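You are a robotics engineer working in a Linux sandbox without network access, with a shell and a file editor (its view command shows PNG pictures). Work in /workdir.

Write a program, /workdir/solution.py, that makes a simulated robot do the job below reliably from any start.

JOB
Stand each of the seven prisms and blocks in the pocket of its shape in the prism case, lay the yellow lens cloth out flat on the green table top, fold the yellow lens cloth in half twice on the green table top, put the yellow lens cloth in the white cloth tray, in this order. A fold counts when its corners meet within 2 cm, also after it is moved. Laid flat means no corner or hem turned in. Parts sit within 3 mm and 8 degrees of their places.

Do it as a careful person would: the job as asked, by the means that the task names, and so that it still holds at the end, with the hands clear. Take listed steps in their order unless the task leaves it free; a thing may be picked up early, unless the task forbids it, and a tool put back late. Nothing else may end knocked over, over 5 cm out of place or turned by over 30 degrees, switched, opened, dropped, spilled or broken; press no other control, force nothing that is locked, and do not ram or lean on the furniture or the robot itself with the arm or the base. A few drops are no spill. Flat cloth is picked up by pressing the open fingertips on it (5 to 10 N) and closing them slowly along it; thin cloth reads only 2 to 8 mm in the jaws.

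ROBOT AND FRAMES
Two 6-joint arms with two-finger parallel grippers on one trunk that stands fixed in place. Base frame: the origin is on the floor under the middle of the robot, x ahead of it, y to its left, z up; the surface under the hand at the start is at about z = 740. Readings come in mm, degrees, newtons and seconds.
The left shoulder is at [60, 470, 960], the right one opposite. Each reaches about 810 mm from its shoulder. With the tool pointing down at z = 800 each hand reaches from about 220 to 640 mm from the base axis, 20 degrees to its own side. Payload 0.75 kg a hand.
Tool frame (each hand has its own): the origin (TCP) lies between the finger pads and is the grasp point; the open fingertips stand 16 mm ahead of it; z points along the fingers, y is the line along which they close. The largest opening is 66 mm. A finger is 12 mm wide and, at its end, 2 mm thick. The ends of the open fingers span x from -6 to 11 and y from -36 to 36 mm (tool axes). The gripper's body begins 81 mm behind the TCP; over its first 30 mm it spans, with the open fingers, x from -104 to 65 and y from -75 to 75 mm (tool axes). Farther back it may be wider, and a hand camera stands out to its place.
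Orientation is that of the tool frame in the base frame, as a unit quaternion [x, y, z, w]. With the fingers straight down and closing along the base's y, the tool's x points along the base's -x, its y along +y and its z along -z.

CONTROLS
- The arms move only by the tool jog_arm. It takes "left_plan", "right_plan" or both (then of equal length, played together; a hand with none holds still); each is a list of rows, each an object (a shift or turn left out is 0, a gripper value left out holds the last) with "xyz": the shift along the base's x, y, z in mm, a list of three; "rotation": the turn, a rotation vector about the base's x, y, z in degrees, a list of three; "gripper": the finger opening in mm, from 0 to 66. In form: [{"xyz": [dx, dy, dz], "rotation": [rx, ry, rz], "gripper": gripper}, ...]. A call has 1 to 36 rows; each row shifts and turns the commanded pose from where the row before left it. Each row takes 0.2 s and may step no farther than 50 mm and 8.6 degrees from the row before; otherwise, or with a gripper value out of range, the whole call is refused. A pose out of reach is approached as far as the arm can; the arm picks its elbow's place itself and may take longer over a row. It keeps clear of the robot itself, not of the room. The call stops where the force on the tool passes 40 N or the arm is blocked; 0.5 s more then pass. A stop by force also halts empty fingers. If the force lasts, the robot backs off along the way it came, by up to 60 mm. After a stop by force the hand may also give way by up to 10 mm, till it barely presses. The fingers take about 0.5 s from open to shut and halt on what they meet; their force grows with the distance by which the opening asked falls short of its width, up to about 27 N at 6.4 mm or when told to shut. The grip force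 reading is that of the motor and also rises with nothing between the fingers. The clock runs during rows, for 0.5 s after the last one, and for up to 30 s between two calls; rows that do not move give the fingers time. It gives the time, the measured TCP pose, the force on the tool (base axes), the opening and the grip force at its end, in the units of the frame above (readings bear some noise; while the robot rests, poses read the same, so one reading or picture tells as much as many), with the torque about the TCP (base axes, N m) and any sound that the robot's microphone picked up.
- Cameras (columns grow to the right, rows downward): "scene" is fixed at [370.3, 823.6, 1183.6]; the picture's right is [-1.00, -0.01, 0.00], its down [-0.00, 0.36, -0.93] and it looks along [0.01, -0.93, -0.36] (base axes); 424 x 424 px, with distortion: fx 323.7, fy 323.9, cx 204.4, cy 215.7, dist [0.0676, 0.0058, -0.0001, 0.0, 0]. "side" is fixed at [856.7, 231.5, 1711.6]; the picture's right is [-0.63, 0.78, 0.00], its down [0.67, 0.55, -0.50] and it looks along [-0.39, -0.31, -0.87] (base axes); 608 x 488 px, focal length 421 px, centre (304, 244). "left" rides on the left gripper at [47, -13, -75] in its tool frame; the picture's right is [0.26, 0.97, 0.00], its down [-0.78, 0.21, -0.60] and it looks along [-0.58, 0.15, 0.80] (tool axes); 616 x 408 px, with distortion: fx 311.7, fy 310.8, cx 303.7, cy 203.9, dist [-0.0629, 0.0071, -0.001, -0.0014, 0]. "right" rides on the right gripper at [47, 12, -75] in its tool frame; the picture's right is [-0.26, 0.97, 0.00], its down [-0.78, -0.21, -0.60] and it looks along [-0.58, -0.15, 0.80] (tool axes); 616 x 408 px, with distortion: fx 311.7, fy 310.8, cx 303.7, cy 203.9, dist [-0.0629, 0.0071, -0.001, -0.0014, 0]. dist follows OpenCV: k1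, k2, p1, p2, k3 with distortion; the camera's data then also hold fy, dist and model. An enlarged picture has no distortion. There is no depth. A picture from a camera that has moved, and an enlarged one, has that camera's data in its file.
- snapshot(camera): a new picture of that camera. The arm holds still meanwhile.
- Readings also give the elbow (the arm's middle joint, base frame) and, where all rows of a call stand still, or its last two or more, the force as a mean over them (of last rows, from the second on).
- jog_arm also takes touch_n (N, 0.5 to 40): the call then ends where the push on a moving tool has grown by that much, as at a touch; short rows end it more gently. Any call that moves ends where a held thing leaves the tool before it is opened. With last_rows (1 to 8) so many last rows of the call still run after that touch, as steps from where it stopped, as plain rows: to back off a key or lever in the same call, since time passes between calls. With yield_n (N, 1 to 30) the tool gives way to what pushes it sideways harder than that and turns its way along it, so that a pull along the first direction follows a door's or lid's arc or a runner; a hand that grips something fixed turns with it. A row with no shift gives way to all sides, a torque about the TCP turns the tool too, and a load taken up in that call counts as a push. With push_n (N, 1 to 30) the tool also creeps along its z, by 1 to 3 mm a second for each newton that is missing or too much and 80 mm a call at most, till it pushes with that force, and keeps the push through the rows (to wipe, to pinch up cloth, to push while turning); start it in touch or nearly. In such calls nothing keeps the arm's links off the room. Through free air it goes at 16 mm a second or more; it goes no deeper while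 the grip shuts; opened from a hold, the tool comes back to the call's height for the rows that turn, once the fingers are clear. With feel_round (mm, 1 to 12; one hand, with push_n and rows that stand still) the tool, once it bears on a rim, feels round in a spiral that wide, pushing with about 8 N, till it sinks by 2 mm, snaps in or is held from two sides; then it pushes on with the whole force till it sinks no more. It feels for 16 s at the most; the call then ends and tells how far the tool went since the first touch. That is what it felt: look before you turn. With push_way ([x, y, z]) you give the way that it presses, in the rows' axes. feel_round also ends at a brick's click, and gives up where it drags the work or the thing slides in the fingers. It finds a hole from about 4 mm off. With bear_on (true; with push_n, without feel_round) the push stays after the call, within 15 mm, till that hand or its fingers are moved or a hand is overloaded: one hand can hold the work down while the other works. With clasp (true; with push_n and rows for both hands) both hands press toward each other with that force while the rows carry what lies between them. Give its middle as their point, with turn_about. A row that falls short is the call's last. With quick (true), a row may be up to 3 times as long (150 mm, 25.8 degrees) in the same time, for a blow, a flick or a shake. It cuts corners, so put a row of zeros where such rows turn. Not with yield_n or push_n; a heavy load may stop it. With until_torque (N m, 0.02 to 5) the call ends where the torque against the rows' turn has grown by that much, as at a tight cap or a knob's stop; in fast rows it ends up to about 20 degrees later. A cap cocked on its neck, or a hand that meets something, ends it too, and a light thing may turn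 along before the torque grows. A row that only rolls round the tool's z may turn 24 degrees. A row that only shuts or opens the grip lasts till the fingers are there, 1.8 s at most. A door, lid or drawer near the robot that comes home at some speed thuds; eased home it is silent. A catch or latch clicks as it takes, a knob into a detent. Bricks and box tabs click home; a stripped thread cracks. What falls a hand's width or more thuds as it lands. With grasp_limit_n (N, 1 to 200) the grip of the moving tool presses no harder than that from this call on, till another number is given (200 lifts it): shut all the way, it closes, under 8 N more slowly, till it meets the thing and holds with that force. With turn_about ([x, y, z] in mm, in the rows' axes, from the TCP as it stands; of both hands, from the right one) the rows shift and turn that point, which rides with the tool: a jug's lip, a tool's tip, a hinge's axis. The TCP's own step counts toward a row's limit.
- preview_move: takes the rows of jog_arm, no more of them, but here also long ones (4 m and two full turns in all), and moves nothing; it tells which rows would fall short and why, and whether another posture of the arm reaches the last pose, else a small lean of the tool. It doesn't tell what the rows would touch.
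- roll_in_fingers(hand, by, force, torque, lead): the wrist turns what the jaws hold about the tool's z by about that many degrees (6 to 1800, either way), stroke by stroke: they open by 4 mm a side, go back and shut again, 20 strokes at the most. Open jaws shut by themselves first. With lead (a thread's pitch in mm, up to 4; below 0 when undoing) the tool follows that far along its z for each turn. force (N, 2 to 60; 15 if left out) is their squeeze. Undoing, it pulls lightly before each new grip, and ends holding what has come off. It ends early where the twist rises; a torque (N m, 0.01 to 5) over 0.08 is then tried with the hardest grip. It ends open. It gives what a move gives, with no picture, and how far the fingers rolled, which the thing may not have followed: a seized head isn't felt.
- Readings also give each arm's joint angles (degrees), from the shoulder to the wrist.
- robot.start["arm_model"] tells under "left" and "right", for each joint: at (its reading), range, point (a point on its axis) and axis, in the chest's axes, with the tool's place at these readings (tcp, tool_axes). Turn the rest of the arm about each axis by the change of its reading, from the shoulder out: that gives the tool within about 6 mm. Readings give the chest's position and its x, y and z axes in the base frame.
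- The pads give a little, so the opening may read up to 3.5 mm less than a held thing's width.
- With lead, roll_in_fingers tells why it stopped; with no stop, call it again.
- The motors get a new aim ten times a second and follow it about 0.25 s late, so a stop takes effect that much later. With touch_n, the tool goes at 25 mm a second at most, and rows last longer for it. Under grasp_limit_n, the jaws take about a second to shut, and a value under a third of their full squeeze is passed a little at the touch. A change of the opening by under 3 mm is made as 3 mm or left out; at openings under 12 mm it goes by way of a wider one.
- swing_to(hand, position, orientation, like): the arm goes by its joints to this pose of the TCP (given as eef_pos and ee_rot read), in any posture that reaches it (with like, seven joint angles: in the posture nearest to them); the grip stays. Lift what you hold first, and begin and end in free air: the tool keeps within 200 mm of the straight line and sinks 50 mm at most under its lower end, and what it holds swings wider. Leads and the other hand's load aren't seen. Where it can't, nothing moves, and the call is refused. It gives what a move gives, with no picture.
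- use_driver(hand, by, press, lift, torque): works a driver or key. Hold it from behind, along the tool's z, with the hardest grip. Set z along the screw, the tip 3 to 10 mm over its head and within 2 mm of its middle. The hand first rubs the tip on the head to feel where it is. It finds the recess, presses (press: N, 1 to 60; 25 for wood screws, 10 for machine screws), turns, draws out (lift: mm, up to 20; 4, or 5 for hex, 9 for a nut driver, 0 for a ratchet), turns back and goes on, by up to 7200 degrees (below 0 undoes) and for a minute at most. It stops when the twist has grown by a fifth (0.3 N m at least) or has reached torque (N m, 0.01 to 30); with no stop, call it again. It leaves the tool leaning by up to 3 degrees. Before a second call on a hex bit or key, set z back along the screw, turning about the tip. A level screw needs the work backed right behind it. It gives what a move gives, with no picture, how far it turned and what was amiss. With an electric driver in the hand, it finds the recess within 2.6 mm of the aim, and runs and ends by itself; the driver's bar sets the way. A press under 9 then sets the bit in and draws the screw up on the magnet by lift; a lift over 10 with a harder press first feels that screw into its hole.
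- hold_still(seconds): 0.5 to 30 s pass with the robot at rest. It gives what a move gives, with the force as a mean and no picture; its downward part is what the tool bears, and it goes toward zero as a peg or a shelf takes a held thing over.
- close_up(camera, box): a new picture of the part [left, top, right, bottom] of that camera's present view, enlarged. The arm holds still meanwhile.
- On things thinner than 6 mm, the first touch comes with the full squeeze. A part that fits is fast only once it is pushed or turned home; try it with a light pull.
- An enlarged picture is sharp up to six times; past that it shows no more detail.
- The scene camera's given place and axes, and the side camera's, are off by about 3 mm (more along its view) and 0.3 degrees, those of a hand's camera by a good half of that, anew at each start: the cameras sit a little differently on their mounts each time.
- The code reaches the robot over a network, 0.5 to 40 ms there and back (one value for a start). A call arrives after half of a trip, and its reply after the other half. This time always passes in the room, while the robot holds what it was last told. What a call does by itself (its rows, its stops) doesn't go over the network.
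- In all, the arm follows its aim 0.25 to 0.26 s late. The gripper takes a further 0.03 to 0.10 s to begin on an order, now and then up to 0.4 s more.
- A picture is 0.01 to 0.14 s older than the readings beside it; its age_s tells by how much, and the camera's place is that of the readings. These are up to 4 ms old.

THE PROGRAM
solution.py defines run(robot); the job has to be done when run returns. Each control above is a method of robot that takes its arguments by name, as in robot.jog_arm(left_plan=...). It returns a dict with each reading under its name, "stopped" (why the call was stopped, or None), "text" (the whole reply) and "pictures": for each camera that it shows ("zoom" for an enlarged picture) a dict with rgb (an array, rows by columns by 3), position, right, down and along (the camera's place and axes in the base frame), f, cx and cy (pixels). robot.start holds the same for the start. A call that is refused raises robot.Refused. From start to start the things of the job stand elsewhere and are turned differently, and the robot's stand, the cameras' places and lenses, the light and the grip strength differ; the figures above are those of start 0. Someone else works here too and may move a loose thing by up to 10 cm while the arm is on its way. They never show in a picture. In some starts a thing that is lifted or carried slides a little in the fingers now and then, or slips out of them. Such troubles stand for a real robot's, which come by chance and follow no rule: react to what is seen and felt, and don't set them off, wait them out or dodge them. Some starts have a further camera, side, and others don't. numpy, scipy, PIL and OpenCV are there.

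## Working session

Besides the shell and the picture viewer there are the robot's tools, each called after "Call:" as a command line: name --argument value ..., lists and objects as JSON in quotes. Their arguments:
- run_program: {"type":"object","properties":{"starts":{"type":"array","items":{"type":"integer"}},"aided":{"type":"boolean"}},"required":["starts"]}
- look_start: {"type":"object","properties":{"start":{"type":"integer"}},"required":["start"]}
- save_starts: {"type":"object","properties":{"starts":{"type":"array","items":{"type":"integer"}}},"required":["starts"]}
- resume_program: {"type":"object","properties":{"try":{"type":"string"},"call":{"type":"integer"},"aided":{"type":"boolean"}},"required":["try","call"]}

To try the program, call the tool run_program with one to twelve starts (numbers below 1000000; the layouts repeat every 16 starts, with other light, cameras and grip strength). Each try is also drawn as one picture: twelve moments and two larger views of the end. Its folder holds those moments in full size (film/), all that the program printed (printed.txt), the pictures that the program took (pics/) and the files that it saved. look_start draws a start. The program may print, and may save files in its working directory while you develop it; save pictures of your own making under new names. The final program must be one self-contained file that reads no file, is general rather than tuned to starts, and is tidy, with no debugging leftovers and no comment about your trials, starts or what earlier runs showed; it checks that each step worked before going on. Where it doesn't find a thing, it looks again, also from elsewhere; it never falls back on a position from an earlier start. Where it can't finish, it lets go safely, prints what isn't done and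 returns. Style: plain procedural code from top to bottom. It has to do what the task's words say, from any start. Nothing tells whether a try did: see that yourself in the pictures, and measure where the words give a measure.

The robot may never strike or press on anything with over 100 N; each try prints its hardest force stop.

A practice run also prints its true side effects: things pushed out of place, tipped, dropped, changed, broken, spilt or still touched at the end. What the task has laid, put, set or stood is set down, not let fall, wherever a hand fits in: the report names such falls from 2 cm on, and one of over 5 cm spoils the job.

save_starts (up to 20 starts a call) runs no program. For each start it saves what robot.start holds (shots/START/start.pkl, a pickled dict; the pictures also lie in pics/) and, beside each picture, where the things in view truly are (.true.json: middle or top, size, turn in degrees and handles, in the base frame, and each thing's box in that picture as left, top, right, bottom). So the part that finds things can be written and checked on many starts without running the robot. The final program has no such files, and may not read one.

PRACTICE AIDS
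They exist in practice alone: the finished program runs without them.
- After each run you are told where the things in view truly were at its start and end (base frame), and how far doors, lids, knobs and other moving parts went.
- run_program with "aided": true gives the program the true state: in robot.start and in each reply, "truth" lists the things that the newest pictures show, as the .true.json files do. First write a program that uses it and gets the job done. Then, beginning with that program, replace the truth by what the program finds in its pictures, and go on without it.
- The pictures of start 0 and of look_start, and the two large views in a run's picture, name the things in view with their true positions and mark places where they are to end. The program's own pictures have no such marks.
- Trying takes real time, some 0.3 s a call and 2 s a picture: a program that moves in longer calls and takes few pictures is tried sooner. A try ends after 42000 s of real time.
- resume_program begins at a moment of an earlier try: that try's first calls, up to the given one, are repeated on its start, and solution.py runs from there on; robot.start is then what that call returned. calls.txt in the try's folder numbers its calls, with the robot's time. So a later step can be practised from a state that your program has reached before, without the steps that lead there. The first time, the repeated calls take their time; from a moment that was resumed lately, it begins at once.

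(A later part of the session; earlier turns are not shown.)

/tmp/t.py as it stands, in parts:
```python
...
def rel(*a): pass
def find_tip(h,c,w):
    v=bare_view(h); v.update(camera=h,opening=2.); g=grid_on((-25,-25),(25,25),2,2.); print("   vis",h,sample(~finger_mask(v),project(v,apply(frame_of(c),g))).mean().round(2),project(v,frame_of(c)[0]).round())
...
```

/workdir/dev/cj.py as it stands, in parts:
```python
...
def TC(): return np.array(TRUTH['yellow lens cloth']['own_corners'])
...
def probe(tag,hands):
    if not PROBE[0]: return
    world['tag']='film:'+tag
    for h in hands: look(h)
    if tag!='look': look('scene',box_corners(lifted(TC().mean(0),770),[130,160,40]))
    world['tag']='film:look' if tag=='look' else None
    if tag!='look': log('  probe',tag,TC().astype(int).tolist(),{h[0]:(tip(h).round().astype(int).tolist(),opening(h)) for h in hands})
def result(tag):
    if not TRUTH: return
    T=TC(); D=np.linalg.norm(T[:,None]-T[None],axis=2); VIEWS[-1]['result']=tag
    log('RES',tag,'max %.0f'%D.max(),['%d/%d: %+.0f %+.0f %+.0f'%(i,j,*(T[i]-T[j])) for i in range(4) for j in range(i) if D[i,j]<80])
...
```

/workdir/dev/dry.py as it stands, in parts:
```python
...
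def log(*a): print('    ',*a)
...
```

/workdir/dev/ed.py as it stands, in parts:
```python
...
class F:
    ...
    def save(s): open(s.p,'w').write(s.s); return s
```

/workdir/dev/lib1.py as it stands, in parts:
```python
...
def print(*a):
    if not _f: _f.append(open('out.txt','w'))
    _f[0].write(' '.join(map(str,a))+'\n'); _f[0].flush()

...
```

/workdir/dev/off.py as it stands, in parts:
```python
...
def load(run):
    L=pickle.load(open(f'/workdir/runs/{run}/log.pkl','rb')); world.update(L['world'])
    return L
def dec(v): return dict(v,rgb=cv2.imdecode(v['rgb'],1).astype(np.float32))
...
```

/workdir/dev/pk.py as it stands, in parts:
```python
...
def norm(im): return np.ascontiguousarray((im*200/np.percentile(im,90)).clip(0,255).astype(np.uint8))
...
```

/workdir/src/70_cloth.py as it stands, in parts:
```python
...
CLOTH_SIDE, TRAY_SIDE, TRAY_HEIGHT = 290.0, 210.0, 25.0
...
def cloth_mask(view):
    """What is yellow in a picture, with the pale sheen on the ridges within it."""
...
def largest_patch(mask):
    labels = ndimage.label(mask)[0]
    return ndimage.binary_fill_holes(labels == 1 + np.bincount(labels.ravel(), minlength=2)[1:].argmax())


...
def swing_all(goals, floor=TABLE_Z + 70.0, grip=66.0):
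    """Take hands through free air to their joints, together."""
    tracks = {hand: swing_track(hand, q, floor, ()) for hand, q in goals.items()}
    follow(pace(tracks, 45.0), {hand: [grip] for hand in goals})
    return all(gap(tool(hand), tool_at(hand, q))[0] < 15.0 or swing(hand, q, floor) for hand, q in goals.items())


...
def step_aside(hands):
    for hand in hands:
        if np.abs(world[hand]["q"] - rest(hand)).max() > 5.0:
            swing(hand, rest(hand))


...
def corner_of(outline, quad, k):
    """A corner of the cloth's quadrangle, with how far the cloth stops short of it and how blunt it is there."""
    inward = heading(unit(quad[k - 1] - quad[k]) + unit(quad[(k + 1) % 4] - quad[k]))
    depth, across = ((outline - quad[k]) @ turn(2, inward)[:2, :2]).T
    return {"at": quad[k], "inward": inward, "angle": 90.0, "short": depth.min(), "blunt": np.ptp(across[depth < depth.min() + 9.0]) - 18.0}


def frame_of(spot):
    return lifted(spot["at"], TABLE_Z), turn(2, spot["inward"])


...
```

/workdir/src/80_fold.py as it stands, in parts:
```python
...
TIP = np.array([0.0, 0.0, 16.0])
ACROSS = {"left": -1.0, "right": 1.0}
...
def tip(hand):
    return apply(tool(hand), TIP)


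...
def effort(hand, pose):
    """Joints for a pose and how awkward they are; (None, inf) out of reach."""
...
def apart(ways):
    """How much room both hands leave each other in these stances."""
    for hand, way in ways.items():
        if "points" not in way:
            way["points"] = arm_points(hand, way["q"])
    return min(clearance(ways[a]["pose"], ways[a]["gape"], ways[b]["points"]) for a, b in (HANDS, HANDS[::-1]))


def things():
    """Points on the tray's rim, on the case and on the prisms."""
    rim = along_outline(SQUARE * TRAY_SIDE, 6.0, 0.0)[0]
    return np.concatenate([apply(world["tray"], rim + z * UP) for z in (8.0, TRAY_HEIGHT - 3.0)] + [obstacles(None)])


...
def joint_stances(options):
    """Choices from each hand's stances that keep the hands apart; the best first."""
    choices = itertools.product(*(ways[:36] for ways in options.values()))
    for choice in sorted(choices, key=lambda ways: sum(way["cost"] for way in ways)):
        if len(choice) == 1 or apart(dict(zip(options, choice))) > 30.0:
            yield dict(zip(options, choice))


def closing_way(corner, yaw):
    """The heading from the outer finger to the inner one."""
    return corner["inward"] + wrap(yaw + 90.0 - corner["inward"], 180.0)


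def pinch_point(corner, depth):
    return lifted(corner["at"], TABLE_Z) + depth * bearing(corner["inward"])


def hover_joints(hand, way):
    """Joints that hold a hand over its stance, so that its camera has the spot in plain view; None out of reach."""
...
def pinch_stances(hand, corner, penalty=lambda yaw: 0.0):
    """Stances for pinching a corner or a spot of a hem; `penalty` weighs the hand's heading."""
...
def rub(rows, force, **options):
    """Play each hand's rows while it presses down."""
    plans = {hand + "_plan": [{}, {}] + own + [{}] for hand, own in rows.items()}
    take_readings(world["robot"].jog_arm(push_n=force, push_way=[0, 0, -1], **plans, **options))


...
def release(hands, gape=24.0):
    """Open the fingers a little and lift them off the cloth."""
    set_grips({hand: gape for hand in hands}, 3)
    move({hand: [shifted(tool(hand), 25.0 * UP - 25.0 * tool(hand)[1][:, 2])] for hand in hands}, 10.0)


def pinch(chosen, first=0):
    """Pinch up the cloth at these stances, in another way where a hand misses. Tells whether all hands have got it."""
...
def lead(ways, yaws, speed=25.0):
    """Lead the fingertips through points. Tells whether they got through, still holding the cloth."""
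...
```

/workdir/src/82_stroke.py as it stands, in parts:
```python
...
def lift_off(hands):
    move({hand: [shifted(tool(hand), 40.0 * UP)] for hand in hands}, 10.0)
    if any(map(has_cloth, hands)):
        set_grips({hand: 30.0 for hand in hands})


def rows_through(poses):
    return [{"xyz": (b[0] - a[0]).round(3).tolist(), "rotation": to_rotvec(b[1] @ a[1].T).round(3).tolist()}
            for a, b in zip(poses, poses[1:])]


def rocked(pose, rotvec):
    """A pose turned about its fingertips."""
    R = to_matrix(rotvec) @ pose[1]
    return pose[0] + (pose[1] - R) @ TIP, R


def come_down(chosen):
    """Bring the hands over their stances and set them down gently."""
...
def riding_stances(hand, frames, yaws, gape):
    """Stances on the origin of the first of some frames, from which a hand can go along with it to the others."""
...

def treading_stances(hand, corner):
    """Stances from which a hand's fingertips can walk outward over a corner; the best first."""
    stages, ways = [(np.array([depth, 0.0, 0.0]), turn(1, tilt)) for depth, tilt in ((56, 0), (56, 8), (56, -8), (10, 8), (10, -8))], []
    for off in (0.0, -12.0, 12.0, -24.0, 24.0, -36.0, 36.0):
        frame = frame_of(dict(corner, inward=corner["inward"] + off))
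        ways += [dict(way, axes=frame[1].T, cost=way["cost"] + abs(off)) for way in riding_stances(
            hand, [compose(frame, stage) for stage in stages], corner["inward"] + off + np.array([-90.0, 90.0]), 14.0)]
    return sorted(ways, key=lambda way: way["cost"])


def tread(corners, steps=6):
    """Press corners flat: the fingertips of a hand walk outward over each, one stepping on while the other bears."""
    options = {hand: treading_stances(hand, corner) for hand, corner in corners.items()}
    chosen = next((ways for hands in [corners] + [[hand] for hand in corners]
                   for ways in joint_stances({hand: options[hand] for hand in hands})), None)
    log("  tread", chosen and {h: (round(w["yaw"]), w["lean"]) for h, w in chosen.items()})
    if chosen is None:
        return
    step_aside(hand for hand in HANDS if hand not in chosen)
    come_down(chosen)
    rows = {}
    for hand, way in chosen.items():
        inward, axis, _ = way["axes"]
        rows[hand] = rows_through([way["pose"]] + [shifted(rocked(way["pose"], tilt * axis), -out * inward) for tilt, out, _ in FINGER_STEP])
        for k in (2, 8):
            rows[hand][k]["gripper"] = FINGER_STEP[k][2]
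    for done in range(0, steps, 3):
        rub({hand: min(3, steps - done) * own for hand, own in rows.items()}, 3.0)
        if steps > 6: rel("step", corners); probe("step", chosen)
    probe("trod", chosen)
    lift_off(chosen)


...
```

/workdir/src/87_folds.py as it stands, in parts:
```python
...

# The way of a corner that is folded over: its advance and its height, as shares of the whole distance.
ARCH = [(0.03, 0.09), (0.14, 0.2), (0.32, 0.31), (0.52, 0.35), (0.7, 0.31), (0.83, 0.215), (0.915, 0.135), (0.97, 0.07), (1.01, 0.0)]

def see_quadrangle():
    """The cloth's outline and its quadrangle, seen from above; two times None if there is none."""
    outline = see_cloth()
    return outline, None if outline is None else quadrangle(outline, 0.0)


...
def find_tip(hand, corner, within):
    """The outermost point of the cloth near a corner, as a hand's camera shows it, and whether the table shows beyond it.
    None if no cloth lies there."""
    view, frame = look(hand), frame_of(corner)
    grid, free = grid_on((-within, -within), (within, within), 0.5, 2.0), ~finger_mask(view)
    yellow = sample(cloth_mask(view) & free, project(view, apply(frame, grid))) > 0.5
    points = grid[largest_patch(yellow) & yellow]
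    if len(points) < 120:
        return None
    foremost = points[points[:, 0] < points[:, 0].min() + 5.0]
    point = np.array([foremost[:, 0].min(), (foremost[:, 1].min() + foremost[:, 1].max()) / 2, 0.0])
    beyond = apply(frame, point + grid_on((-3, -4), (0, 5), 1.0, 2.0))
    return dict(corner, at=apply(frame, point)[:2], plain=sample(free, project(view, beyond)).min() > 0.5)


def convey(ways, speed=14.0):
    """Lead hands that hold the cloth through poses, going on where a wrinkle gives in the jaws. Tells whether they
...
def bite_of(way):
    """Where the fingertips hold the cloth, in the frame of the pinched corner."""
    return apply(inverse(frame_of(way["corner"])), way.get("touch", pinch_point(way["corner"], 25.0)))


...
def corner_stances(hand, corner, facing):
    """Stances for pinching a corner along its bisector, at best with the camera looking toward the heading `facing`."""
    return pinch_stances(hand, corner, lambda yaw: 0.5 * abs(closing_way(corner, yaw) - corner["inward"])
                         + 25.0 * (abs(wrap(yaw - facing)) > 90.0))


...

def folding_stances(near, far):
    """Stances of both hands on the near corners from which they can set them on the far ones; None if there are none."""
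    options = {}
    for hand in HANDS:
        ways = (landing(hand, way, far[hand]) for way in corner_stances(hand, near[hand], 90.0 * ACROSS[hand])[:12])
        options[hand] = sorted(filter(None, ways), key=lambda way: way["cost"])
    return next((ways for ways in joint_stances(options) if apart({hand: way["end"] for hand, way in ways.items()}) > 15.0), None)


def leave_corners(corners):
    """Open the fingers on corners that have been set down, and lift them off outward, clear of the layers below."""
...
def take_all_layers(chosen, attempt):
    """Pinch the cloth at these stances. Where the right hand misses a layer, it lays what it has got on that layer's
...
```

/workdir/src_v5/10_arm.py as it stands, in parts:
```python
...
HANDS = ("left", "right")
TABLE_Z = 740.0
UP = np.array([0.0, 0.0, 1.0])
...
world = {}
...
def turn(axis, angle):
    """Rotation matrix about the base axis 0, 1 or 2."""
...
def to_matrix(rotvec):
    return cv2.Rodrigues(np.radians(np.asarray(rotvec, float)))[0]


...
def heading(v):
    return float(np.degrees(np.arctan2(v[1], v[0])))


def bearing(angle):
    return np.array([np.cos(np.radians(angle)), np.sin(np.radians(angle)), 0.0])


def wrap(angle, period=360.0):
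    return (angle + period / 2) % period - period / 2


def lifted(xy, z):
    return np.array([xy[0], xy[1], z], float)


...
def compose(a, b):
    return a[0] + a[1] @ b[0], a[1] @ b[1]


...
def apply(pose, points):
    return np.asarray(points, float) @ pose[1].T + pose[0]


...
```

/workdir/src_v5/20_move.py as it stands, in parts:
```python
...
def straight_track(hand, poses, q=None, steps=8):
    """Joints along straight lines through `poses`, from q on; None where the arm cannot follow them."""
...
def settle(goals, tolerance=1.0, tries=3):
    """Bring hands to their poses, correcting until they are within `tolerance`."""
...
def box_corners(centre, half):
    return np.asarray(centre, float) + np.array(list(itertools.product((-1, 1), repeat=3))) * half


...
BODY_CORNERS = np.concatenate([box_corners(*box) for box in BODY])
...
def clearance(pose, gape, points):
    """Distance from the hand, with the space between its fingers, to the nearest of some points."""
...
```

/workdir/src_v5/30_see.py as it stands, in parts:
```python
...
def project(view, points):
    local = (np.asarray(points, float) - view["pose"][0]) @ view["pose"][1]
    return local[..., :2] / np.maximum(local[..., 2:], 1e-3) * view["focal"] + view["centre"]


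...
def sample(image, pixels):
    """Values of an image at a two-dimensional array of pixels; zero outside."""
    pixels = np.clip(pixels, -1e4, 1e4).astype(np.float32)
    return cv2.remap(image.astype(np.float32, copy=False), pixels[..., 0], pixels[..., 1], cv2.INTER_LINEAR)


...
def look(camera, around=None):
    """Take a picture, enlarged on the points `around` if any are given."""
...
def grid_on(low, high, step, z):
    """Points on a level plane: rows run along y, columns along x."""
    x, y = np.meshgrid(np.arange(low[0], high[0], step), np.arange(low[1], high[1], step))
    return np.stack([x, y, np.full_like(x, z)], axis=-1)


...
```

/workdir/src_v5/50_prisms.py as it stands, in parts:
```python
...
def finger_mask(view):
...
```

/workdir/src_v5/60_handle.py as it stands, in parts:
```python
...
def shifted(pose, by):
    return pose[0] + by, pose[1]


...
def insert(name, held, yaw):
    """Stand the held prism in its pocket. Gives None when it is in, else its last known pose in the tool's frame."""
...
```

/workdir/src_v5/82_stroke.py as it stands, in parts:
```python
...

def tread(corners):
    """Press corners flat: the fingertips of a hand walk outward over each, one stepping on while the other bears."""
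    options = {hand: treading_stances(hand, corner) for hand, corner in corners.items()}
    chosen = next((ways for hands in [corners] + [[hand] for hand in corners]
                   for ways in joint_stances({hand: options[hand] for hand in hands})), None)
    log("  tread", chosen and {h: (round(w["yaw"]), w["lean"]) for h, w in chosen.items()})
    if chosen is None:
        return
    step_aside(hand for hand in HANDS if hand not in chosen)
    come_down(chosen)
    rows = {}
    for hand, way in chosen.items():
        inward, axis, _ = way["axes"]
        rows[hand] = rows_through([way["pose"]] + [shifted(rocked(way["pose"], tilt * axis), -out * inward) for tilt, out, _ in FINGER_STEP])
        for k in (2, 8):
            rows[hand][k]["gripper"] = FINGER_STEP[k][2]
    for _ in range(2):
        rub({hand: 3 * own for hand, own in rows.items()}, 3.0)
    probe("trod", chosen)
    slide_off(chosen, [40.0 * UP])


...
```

View /workdir/v/a.png

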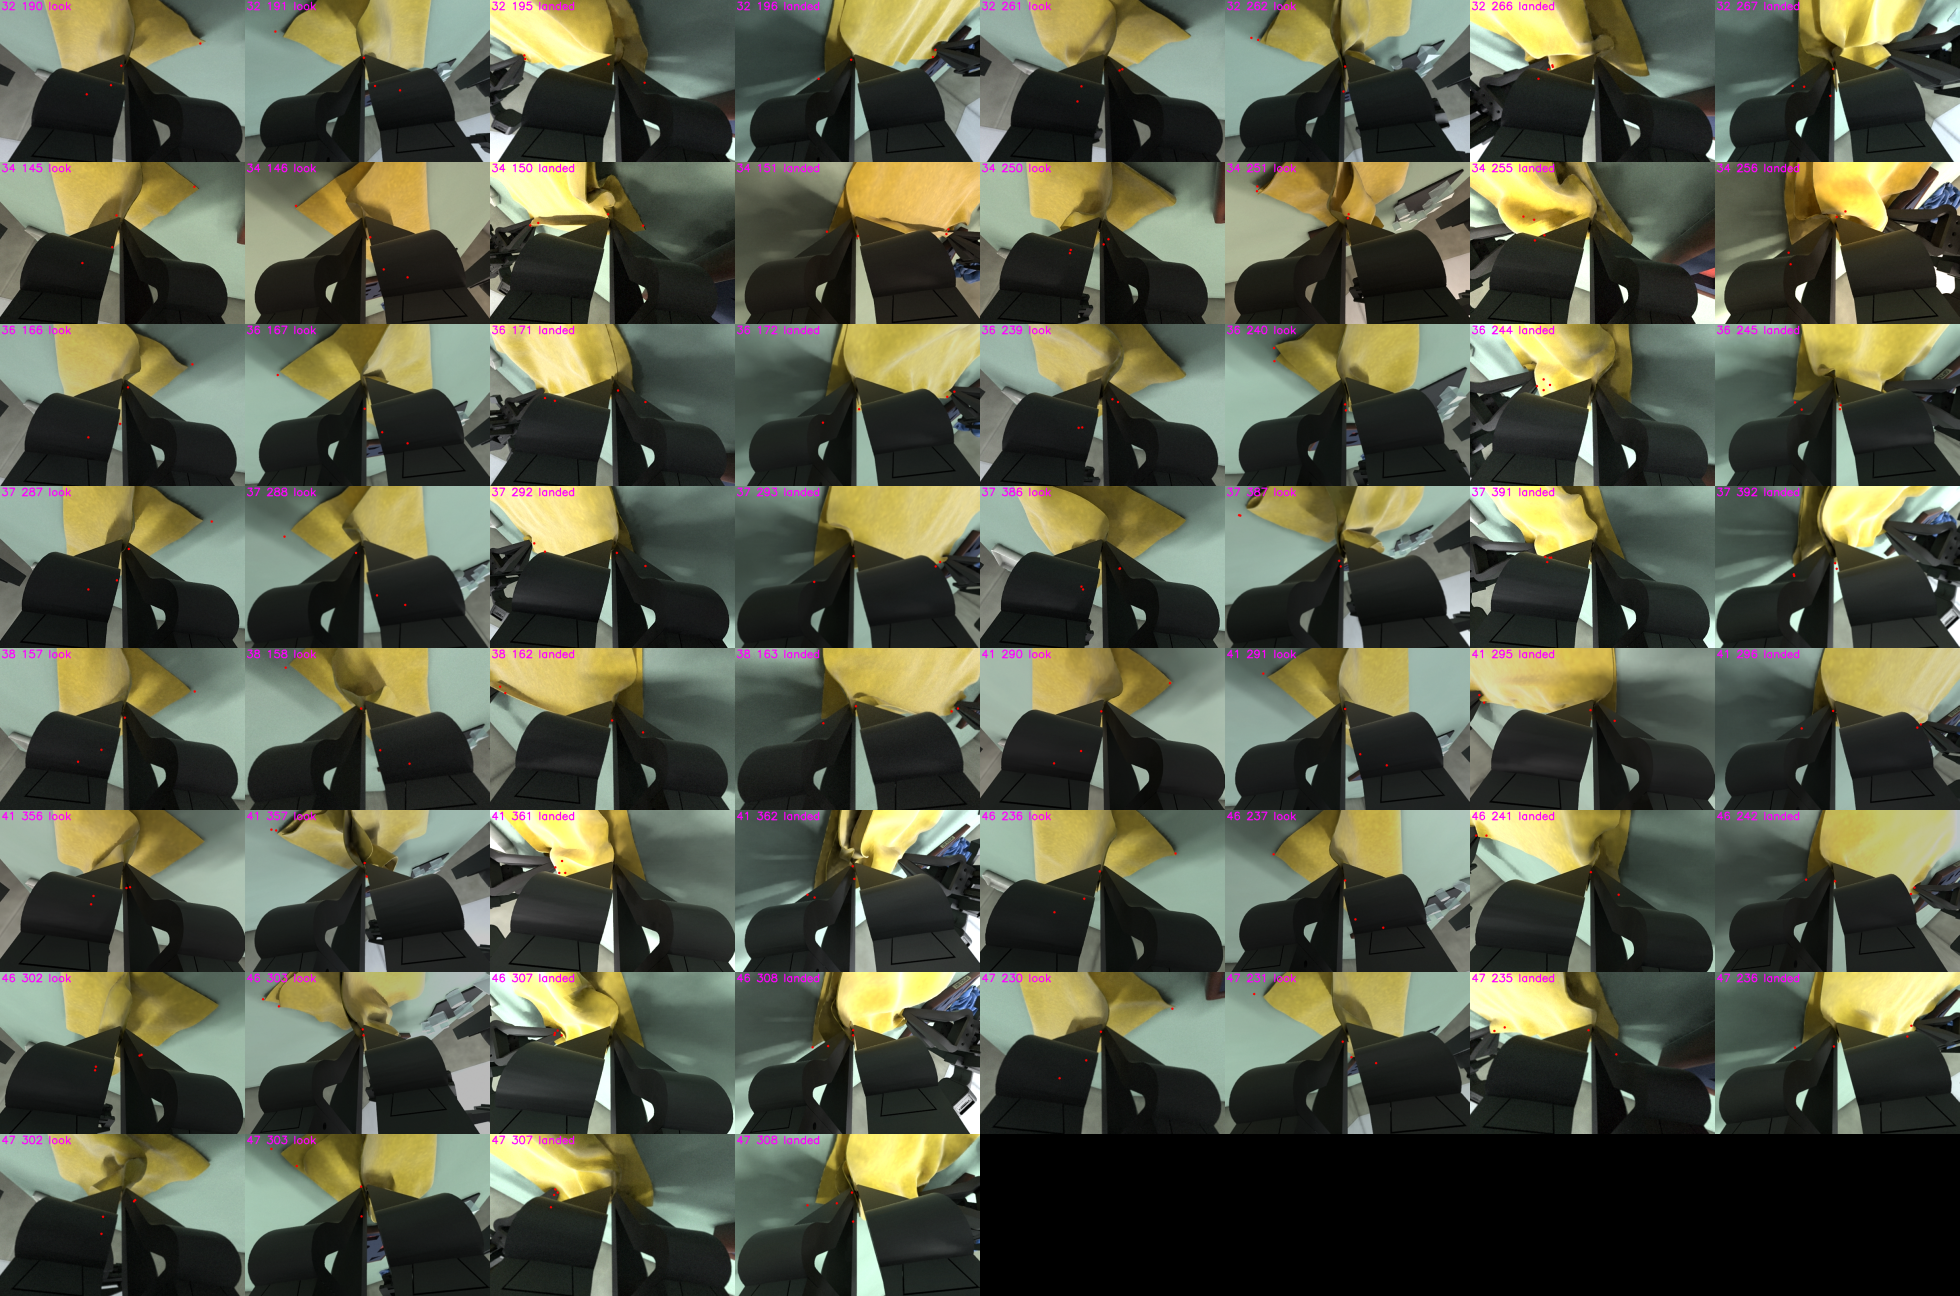

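```bash
cd /workdir && cat > /tmp/ft.py <<'E'
exec(open('/workdir/dev/off.py').read())
out=[]
for r in sorted(glob.glob('/workdir/runs/10[234]*')):
    L=load(r.split('/')[-1]); vs=[v for v in L['views'] if v['tag']=='film:look']
    for i,v in enumerate(vs):
        d=dec(v); T=np.array(v['truth']['yellow lens cloth']['own_corners'],float); h=v['camera']; low=T[T[:,2]<760]
        if len(low)!=2: continue
        two=np.linalg.norm(low[0]-low[1])<60
        if two and h=='left': continue
        t=low[low[:,1].argmax() if h=='left' else low[:,1].argmin()] if not two else low[(low@bearing(-45)).argmax()]
        inward=(-135 if h=='left' else 135)+(0 if two else wrap(heading(low[0]-low[1])-90,180))
        frame=frame_of({'at':t[:2],'inward':inward}); grid=grid_on((-35,-50),(50,50),0.5,2.); free=~finger_mask(d)
        y=sample(cloth_mask(d)&free,project(d,apply(frame,grid)))>.5; P=grid[largest_patch(y)&y]
        if len(P)<100: continue
        x0=P[:,0].min(); s=[]
        f=P[P[:,0]<x0+5]; s.append((x0,(f[:,1].min()+f[:,1].max())/2))
        for dd in (12,18,24,30):
            f=P[abs(P[:,0]-x0-dd)<1]; s.append((x0+dd-np.ptp(f[:,1])/2,(f[:,1].min()+f[:,1].max())/2) if len(f) else (np.nan,np.nan))
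        s=np.array(s)*[1,1 if h=='left' else -1]; out.append((two,low[:,2].max()-741 if two else t[2]-741,s))
for two in (0,1):
  for lo,hi in ((-5,3),(3.5,30)):
    S=np.array([s for a,z,s in out if a==two and lo<=z<=hi])
    if len(S): print(two,lo,len(S),'med',np.nanmedian(S,0).round(1).tolist(),'\n     sd',np.nanstd(S,0).round(1).tolist(),'\n     sd rel tip',np.nanstd(S-S[:,:1],0).round(1).tolist())
E
python3 /tmp/ft.py; cat dev/dry.py | head -40; cat /tmp/t.py; cat dev/ed.py
```

```text
0 -5 40 med [[3.0, -1.5], [0.1, -1.5], [0.0, -0.9], [0.4, -1.0], [1.0, -1.1]] 
     sd [[3.6, 4.2], [3.7, 4.5], [3.8, 4.4], [4.4, 4.6], [5.0, 5.0]] 
     sd rel tip [[0.0, 0.0], [1.7, 1.2], [2.1, 2.0], [2.5, 2.7], [3.1, 3.5]]
0 3.5 24 med [[-0.2, 4.9], [-3.0, 1.4], [-2.2, 0.5], [-2.8, -0.2], [-3.4, -0.6]] 
     sd [[3.3, 3.9], [2.9, 4.9], [3.1, 5.8], [3.5, 5.8], [3.6, 6.2]] 
     sd rel tip [[0.0, 0.0], [3.0, 2.5], [3.7, 3.7], [3.9, 3.7], [3.9, 4.2]]
1 -5 6 med [[5.2, -1.2], [1.1, -1.9], [0.5, -1.8], [0.5, -3.0], [0.6, -3.8]] 
     sd [[4.0, 5.8], [5.1, 6.3], [4.4, 6.9], [4.5, 6.4], [5.1, 6.6]] 
     sd rel tip [[0.0, 0.0], [1.9, 1.1], [1.5, 1.8], [2.0, 2.6], [2.9, 4.1]]
1 3.5 17 med [[1.5, 0.5], [-1.2, -0.2], [-1.2, -0.8], [-2.0, 1.0], [-0.5, 2.0]] 
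     sd [[3.4, 5.4], [4.0, 5.4], [4.2, 4.4], [5.1, 4.8], [5.9, 5.9]] 
     sd rel tip [[0.0, 0.0], [3.1, 2.3], [2.9, 3.0], [3.4, 4.0], [4.0, 4.3]]
exec(open('/workdir/dev/off.py').read())
def log(*a): print('    ',*a)
def probe(*a): pass
def checkpoint(*a): pass
def result(*a): pass
def follow(paths,grips=None,**o):
    for h,p in paths.items():
        world[h]['q']=np.array(p[-1])
        if grips and h in grips: world['readings'][h+'_opening']=grips[h][-1]
    return True
_st=straight_track
def straight_track(*a,**k):
    r=_st(*a,**k)
    if r is None and len(a)<3: print('   !! no track',a[0],a[1][-1][0].round())
    return r
class Rob:
    def jog_arm(s,**k):
        for h in HANDS:
            rows=k.get(h+'_plan')
            if rows:
                assert len(rows)<=36; p,R=tool(h)
                for r in rows:
                    json.dumps(r); p=p+r.get('xyz',[0,0,0]); R=to_matrix(r.get('rotation',[0,0,0]))@R
                    assert np.linalg.norm(r.get('rotation',0))<=8.6
                    if 'gripper' in r: world['readings'][h+'_opening']=max(r['gripper'],2.0)
                    q=joints_for(h,(p,R),margin=0)
                    if q is None: print('   !! rub out of reach',h,p); break
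                    world[h]['q']=q
def take_readings(r,c=None): return r
def setup(run):
    L=load(run); world['robot']=Rob(); world['readings']={'left_opening':66.,'right_opening':66.}; world.setdefault('edge',230.)
    for h in HANDS: world[h]['q']=rest(h)
    return L
def sq(c,w=290.,d=290.): return rectangle((np.array(c,float),np.eye(3)),d,w)[:,:2]
exec(open('/workdir/dev/dry.py').read())
def rel(*a): pass
def find_tip(h,c,w):
    v=bare_view(h); v.update(camera=h,opening=2.); g=grid_on((-25,-25),(25,25),2,2.); print("   vis",h,sample(~finger_mask(v),project(v,apply(frame_of(c),g))).mean().round(2),project(v,frame_of(c)[0]).round())
def inspect(ch):
    swing_all({hand: way["hover"] for hand, way in ch.items()}, TABLE_Z + 65.0); return {h:w['corner'] for h,w in ch.items()}
def take_readings(r,c=None): return {'stopped':None}
def cs(q): return [corner_of(q,q,k) for k in range(4)]
for run in ('097_start32','097_start35','097_start46','097_start34'):
    setup(run); p=world['place'][0]; print(run,p,world['tray'][0].round(),round(heading(world['tray'][1][:,0])))
    print(fold_over(cs(sq(p+[7,-5,0])),1,0)); g=np.array([395.0, min(p[1] + 70.0, -60.0), TABLE_Z])
    print('slide',slide((world['cloth'],np.eye(3)),(g,turn(2,-90)),np.outer([1,-1],[-40.,90.])))
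    print(fold_over(cs(sq(g,145.)),2,0)); print(stow(sq(world["cloth"],145.,145.),0))
    print(world['right']['stance']['yaw'],world['right']['stance']['lean'],tip('right'))
import re
class F:
    def __init__(s,p): s.p='/workdir/'+p; s.s=open(s.p).read()
    def fn(s,name): return re.search(r'^def %s\(.*?\n(?=\n\n|\Z)'%name,s.s,re.S|re.M).group(0)
    def set(s,name,text): s.s=s.s.replace(s.fn(name),text.lstrip('\n')) if text else s.s.replace('\n\n'+s.fn(name),''); return s.save()
    def rep(s,a,b):
        assert s.s.count(a)>=1,('missing',a); s.s=s.s.replace(a,b); return s.save()
    def save(s): open(s.p,'w').write(s.s); return s
```

```bash
cd /workdir && cp -r src src_v6 && cat > /tmp/p.py <<'E'
import sys; sys.path.insert(0,'dev'); from ed import F
f=F('src/87_folds.py')
a=f.s.index('# The way of a corner'); b=f.s.index('\n\n\ndef see_quadrangle')
f.s=f.s[:a]+'''# The way of a corner that is folded over: its advance and its height, as shares of the whole distance. A higher way
# rolls the fold farther; the second pair of numbers is what it takes to let the corner reach 26 mm farther.
ARCH = np.array([[0.03, 0.09, 0.0, 0.0], [0.14, 0.19, 0.0, 0.01], [0.3, 0.27, 0.02, 0.04], [0.46, 0.29, 0.06, 0.06],
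                 [0.62, 0.26, 0.08, 0.05], [0.76, 0.18, 0.07, 0.035], [0.85, 0.11, 0.06, 0.025], [0.93, 0.05, 0.035, 0.02],
                 [1.0, 0.0, 0.0, 0.0]])'''+f.s[b:]; f.save()
f.rep('''    foremost = points[points[:, 0] < points[:, 0].min() + 5.0]
    point = np.array([foremost[:, 0].min(), (foremost[:, 1].min() + foremost[:, 1].max()) / 2, 0.0])
''','''    foremost = points[points[:, 0] < points[:, 0].min() + 20.0]
    point = np.array([foremost[:, 0].max() - 0.5 * np.sqrt(len(foremost)), foremost[:, 1].mean(), 0.0])
''')
f.rep('The outermost point of the cloth near a corner, as','The cloth\'s corner near a given one, as')
f.set('arch','''
def arch(way):
    """Poses that carry a pinched corner over and set it on its target. On the way the hand tilts outward and changes
    its lean."""
    corner, target, (tilt, lean), bite = way["corner"], way["target"], way["turn"], bite_of(way)
    off = closing_way(corner, way["yaw"]) - corner["inward"]
    first, last = apply(frame_of(corner), bite) + way["slid"], apply(frame_of(target), bite * [1, -1, 1])
    spin, poses = wrap(target["inward"] - corner["inward"] + 180.0) - 2 * off, []
    for t, (x, z) in zip(np.linspace(0.0, 1.0, len(ARCH)), ARCH[:, :2] + way["rise"] * ARCH[:, 2:]):
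        R = turn(2, t * spin) @ way["pose"][1] @ turn(1, t * (way["lean"] - lean))
        R = to_matrix(t * t * tilt * bearing(target["inward"] - off - 90.0)) @ R
        poses.append((first + x * (last - first) + (z * np.linalg.norm(last - first) + 8.0 + 6.0 * abs(R[2, 0])) * UP - R @ TIP, R))
    return poses
''')
f.set('landing','''
def landing(hand, way):
    """A stance on a corner, with the best way for the hand to set that corner on its target; None if there is none."""
    turns, points = itertools.product((30, 15, 0), (0, 15, 30, 40, 47)), things()
    for cost, tilt, lean in sorted((0.2 * abs(lean - way["lean"]) - 0.3 * tilt, tilt, lean) for tilt, lean in turns):
        poses = arch(dict(way, turn=(tilt, lean)))
        if apply(poses[-1], BODY_CORNERS)[:, 2].min() > TABLE_Z + 14.0 and clearance(poses[-1], 24.0, points) > 8.0:
            away = shifted(poses[-1], 20.0 * UP - 18.0 * bearing(way["target"]["inward"]))
            track = straight_track(hand, poses + [away], way["q"], 1)
            if track is not None:
                return dict(way, cost=way["cost"] + cost + min(effort(hand, poses[-1])[1], 60.0), turn=(tilt, lean),
                            end={"q": track[-2], "pose": poses[-1], "gape": 24.0})
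    return None
''')
f.set('folding_stances','''
def folding_stances(near, far, rise):
    """Stances of both hands on the near corners from which they can set them on the far ones; None if there are none."""
    options = {}
    for hand in HANDS:
        ways = (landing(hand, dict(way, target=far[hand], rise=rise, slid=np.zeros(3)))
                for way in corner_stances(hand, near[hand], 90.0 * ACROSS[hand])[:12])
        options[hand] = sorted(filter(None, ways), key=lambda way: way["cost"])
    return next((ways for ways in joint_stances(options) if apart({hand: way["end"] for hand, way in ways.items()}) > 15.0), None)
''')
f.set('fold_over','''
def along_arch(chosen, *stages):
    return convey({hand: [arch(way)[k] for k in stages] for hand, way in chosen.items()}, 12.0)


def take_aim(chosen):
    """Move the targets of the held corners to where the hands' cameras show them. Gives how far each has gone ahead."""
    ahead = dict.fromkeys(chosen, 0.0)
    probe("look", [])
    for hand, way in chosen.items():
        seen = find_tip(hand, way["target"], 40.0)
        if seen and seen["plain"]:
            shift = lifted(seen["at"] - way["target"]["at"], 0.0)
            chosen[hand], ahead[hand] = landing(hand, dict(way, target=seen, slid=way["slid"] + shift)) or way, shift[0]
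            log("  aim", hand, shift.round(), round(way["rise"], 2), chosen[hand] is not way, chosen[hand]["turn"])
    rel("seen", {hand: way["target"] for hand, way in chosen.items()})
    return ahead


def set_on_targets(chosen):
    """Carry the held corners over and set them on their targets. Where they tug these along, the fold has not rolled far
    enough, and they go a higher way. Tells whether the hands got through."""
    stages = range(6)
    for _ in range(4):
        if not along_arch(chosen, *stages):
            return False
        take_aim(chosen)
        if not (along_arch(chosen, 6, 7, 8) and along_arch(chosen, 7, 6, 5)):
            return False
        ahead, stages = take_aim(chosen), (4, 5)
        if max(ahead.values()) < 5.0:
            break
        for hand, way in chosen.items():
            way["rise"] = min(way["rise"] + max(ahead[hand], 0.0) / 26.0, 1.8)
    if not along_arch(chosen, 6, 7, 8):
        return False
    settle({hand: arch(way)[-1] for hand, way in chosen.items()}, 1.5, 2)
    return True


def fold_over(corners, plies, attempt):
    """Lay the cloth's near corners on its far ones and smooth them. Tells whether the hands got through."""
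    near = {hand: dict(corner, plies=plies) for hand, corner in zip(HANDS, corners[1:3])}
    chosen = folding_stances(near, dict(zip(HANDS, corners[0::3])), 0.5 / plies)
    log(" fold", chosen and {h[0]: (round(w["yaw"]), w["lean"], w["turn"], round(w["cost"])) for h, w in chosen.items()})
    if chosen is None or not (pinch(chosen) if plies == 1 else take_all_layers(chosen, attempt)) or not set_on_targets(chosen):
        return False
    far = {hand: way["target"] for hand, way in chosen.items()}
    probe("landed", HANDS)
    rel("landed", far)
    leave_corners(far)
    probe("let go", HANDS)
    rel("let go", far)
    wipe(far if plies == 1 else {"right": far["right"]})
    rel("trod", far)
    world["cloth"] = lifted(np.mean([corner["at"] for corner in far.values()], axis=0) - [CLOTH_SIDE / 4, 0.0], TABLE_Z)
    return True
''')
f.set('stow','''
def towing_turns(points, out):
    """By how much a packet has turned at each point of the way along which its corner, pointing along `out`, is towed."""
    tail, headings = points[0] - 90.0 * bearing(out), []
    for point in points:
        headings.append(heading(point - tail))
        tail = point - 90.0 * bearing(headings[-1])
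    return np.unwrap(wrap(np.array(headings) - out), period=360.0)


def stow(quad, attempt):
    """Pinch the packet at its closed corner, where all layers are joined, and tow it over the rim into the tray.
    Tells whether the hand got through."""
    corner = dict(corner_of(quad, quad, 1), plies=2)
    round_turn = pinch_point(corner, 33.0) + [[0, 0, 12], [-40, 0, 14], [-80, -30, 14], [-105, -80, 14], [-112, -140, 14]]
    over_rim = apply(world["tray"], [[-75, 185, 14], [-75, 155, 48], [-70, 100, 54], [-45, 40, 50], [0, -12, 42], [50, -50, 28], [50, -50, 10]])
    points = np.concatenate([round_turn, over_rim])
    turns = towing_turns(points, corner["inward"] + 180.0)
    ways = pinch_stances("right", corner, lambda yaw: 0.3 * abs(wrap(yaw + 120.0)))
    step_aside(["left"])
    log(" stow", ways and (round(ways[0]["yaw"]), ways[0]["lean"], round(ways[0]["cost"])), turns.round())
    if not ways or not pinch({"right": ways[0]}, attempt):
        return False
    yaws = corner["inward"] - 90.0 + turns
    world["cloth"] = world["tray"][0]
    for part in (slice(0, 2), slice(2, 6), slice(6, 9), slice(9, 11), slice(11, None)):
        if not lead({"right": points[part]}, {"right": yaws[part]}, 12.0):
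            return False
        probe("down", [])
        result("tow")
    release(["right"])
    probe("let go", ["right"])
    return True
''')
f=F('src/82_stroke.py')
f.set('treading_stances','''
def outward_stances(hand, corner, depth):
    """Stances at a depth within a corner from which a hand's fingertips can work outward over it; the best first."""
    stages, ways = [(np.array([x, 0.0, 0.0]), turn(1, tilt)) for x, tilt in ((depth, 0), (depth, 8), (depth, -8), (14, 8), (14, -8))], []
    for off in (0.0, -12.0, 12.0, -24.0, 24.0, -36.0, 36.0):
        frame = frame_of(dict(corner, inward=corner["inward"] + off))
        ways += [dict(way, axes=frame[1].T, cost=way["cost"] + abs(off)) for way in riding_stances(
            hand, [compose(frame, stage) for stage in stages], corner["inward"] + off + np.array([-90.0, 90.0]), 14.0)]
    return sorted(ways, key=lambda way: way["cost"])


def smoothing_stances(corners, depth):
    """Outward stances for as many of the hands as get to their corners."""
    options = {hand: outward_stances(hand, corner, depth) for hand, corner in corners.items()}
    chosen = next((ways for hands in [corners] + [[hand] for hand in corners]
                   for ways in joint_stances({hand: options[hand] for hand in hands})), {})
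    log("  smooth", {h: (round(w["yaw"]), w["lean"]) for h, w in chosen.items()})
    step_aside(hand for hand in HANDS if hand not in chosen)
    return chosen


def wipe(corners):
    """Unroll pinched corners: one fingertip of a hand bears on the cloth, and the other sweeps outward just above it."""
    for height in (2.6, 1.4):
        chosen = smoothing_stances(corners, 44.0)
        over = {hand: hover_joints(hand, dict(way, point=pinch_point(corners[hand], 15.0))) for hand, way in chosen.items()}
        over = {hand: q for hand, q in over.items() if q is not None}
        if over and swing_all(over, TABLE_Z + 45.0):
            corners = dict(corners, **{hand: find_tip(hand, corners[hand], 35.0) or corners[hand] for hand in over})
            chosen = smoothing_stances(corners, 44.0)
        rel("wipe", corners)
        if not chosen:
            return
        come_down(chosen)
        gapes, rows = np.r_[14.0, 14.0, np.linspace(14.0, 62.0, 13)], {}
        for hand, way in chosen.items():
            inward, axis, _ = way["axes"]
            tilts = np.minimum(np.degrees(height / gapes), 8.0)
            poses = [shifted(rocked(way["pose"], tilt * axis), (7.0 - gape / 2) * inward) for tilt, gape in zip(tilts, gapes)]
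            rows[hand] = [dict(row, gripper=float(gape)) for row, gape in zip(rows_through([way["pose"]] + poses), gapes)]
        probe("tight", chosen)
        rub(rows, 4.0)
        probe("tight", chosen)
        rel("wiped", corners)
        lift_off(chosen)
        probe("tight", chosen)
''')
f.rep('''    options = {hand: treading_stances(hand, corner) for hand, corner in corners.items()}
    chosen = next((ways for hands in [corners] + [[hand] for hand in corners]
                   for ways in joint_stances({hand: options[hand] for hand in hands})), None)
    log("  tread", chosen and {h: (round(w["yaw"]), w["lean"]) for h, w in chosen.items()})
    if chosen is None:
        return
    step_aside(hand for hand in HANDS if hand not in chosen)
''','''    chosen = smoothing_stances(corners, 56.0)
    if not chosen:
        return
''')
f.rep('''    for done in range(0, steps, 3):
        rub({hand: min(3, steps - done) * own for hand, own in rows.items()}, 3.0)
        if steps > 6: rel("step", corners); probe("step", chosen)
    probe("trod", chosen)
''','''    for _ in range(2):
        rub({hand: 3 * own for hand, own in rows.items()}, 3.0)
''').rep('def tread(corners, steps=6):','def tread(corners):')
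f=F('dev/cj.py')
f.rep('''    world['tag']='film:'+tag
    for h in hands: look(h)
''','''    world['tag']='film:'+tag
    if tag=='tight':
        T=TC(); h=list(hands)[-1]; c=T[np.linalg.norm(T-tip(h),axis=1).argmin()]; look('scene',box_corners(lifted(c,750)+[-15,15,0],[35,35,10])); world['tag']=None; return
    for h in hands: look(h)
''')
E
python3 /tmp/p.py; sed -i 's/^def find_tip(h,c,w):/def lead(w,y,s,_l=lead):\n    r=_l(w,y,s); print("   lead",r,np.round(y["right"][-1]),round(world["right"]["stance"]["yaw"]),world["right"]["stance"]["lean"],world["right"]["q"].round()); return r\ndef find_tip(h,c,w):/' /tmp/t.py; time python3 /tmp/t.py 2>&1 | cut -c1-170 | head -120
```

```text
097_start32 [ 390. -185.  740.] [ 392. -604.  743.] 6
      fold {'l': (-135, 15, (15, 40), 28), 'r': (135, 30, (30, 30), 21)}
   vis left 0.99 [512.  78.]
   vis right 0.95 [83. 85.]
   vis left 0.99 [512.  78.]
   vis right 0.95 [83. 85.]
       smooth {'left': (-45, 40), 'right': (45, 0)}
   vis left 1.0 [324. 104.]
   vis right 0.33 [295. 160.]
       smooth {'left': (-45, 40), 'right': (45, 0)}
       smooth {'left': (-45, 40), 'right': (45, 0)}
   vis left 1.0 [324. 104.]
   vis right 0.33 [295. 160.]
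       smooth {'left': (-45, 40), 'right': (45, 0)}
True
     NO SLIDE [ 469.5 -190.   740. ] [ 395. -115.  740.] [-40.  90.   0.] {'left': 0, 'right': 20}
slide False
      fold {'l': (-135, 40, (15, 40), 41), 'r': (135, 15, (30, 15), 10)}
   vis right 0.99 [468.  75.]
       lying None
   vis left 0.77 [563.  72.]
   vis right 0.97 [ 83. 115.]
   vis left 0.77 [563.  72.]
   vis right 0.97 [ 83. 115.]
       smooth {'right': (45, 0)}
   vis right 0.33 [295. 160.]
       smooth {'right': (45, 0)}
       smooth {'right': (45, 0)}
   vis right 0.33 [295. 160.]
       smooth {'right': (45, 0)}
True
      stow (-105, 0, 30) [  0.  13.  37.  63.  88. 120. 126. 133. 146. 161. 175. 175.]
   lead True -122.0 -105 0 [ 52.  46.  75.  -1.  59. 159.]
   lead True -15.0 -25 -10 [  5.  14. 138.   7.  37.  26.]
   lead True 11.0 10 0 [-19.  11. 131.  -1.  39. -26.]
   lead True 40.0 40 0 [-25.  30. 102.  -1.  48. -62.]
   lead True 40.0 40 0 [-25.  33. 102.  -1.  46. -62.]
True
40.0 0 [ 446.95 -648.5   803.  ]
097_start35 [420.   0. 740.] [ 360. -422.  743.] -14
      fold {'l': (-150, 15, (30, 15), 11), 'r': (135, 15, (30, 15), 10)}
   vis left 1.0 [491. 106.]
   vis right 1.0 [110. 100.]
   vis left 1.0 [491. 106.]
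   vis right 1.0 [110. 100.]
       smooth {'left': (-45, 15), 'right': (45, 15)}
   vis left 0.64 [315. 143.]
   vis right 0.49 [293. 135.]
       smooth {'left': (-45, 15), 'right': (45, 15)}
       smooth {'left': (-45, 15), 'right': (45, 15)}
   vis left 0.64 [315. 143.]
   vis right 0.49 [293. 135.]
       smooth {'left': (-45, 15), 'right': (45, 15)}
True
slide True
      fold {'l': (-135, 40, (30, 40), 26), 'r': (135, 15, (30, 15), 5)}
   vis right 0.96 [472.  66.]
       lying None
   vis left 0.68 [577.  92.]
   vis right 0.97 [ 83. 107.]
   vis left 0.68 [577.  92.]
   vis right 0.97 [ 83. 107.]
       smooth {'right': (45, 15)}
   vis right 0.49 [293. 135.]
       smooth {'right': (45, 15)}
       smooth {'right': (45, 15)}
   vis right 0.49 [293. 135.]
       smooth {'right': (45, 15)}
True
      stow (-135, -15, 31) [  0.  13.  37.  63.  88. 118. 119. 122. 131. 145. 157. 157.]
   lead True -122.0 -135 -5 [  55.   51.   65.    1.   59. -167.]
   !! no track right [ 331. -225.  773.]
   lead False -17.0 -25 -5 [  55.   51.   65.    1.   59. -167.]
False
-25.0 -5 [378.92 -10.25 754.52]
097_start46 [ 420. -110.  740.] [ 346. -532.  743.] -14
      fold {'l': (-135, 15, (30, 30), 17), 'r': (135, 15, (30, 15), 13)}
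   vis left 0.99 [515.  96.]
   vis right 1.0 [114. 106.]
   vis left 0.99 [515.  96.]
   vis right 1.0 [114. 106.]
       smooth {'left': (-45, 30), 'right': (45, 0)}
   vis left 0.99 [317. 119.]
   vis right 0.3 [293. 157.]
       smooth {'left': (-45, 30), 'right': (45, 0)}
       smooth {'left': (-45, 30), 'right': (45, 0)}
   vis left 0.99 [317. 119.]
   vis right 0.3 [293. 157.]
       smooth {'left': (-45, 30), 'right': (45, 0)}
True
slide True
      fold {'l': (-135, 15, (30, 30), 5), 'r': (135, 40, (30, 40), 27)}
   vis right 0.99 [454.  51.]
       lying None
   vis left 0.88 [543. 105.]
   vis right 0.72 [40. 86.]
   vis left 0.88 [543. 105.]
   vis right 0.72 [40. 86.]
       smooth {'right': (45, 15)}
   vis right 0.53 [291. 138.]
       smooth {'right': (45, 15)}
       smooth {'right': (45, 15)}
   vis right 0.53 [291. 138.]
       smooth {'right': (45, 15)}
True
      stow (-135, -15, 32) [  0.  13.  37.  63.  88. 122. 122. 124. 132. 145. 157. 157.]
   lead True -122.0 -140 -5 [  56.   51.   64.   -3.   60. -162.]
   !! no track right [ 317. -335.  773.]
   lead False -13.0 -15 -5 [  56.   51.   64.   -3.   60. -162.]
False
-15.0 -5 [378.97 -10.3  754.52]
097_start34 [ 390. -150.  740.] [ 384. -574.  743.] 10
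      fold {'l': (-135, 15, (30, 30), 15), 'r': (135, 15, (30, 15), 20)}
   vis left 1.0 [507.  98.]
   vis right 1.0 [111. 109.]
   vis left 1.0 [507.  98.]
   vis right 1.0 [111. 109.]
       smooth {'left': (-57, 30), 'right': (45, 0)}
   vis left 1.0 [317. 117.]
   vis right 0.33 [296. 161.]
real	0m17.833s
user	0m17.849s
sys	0m0.152s
```

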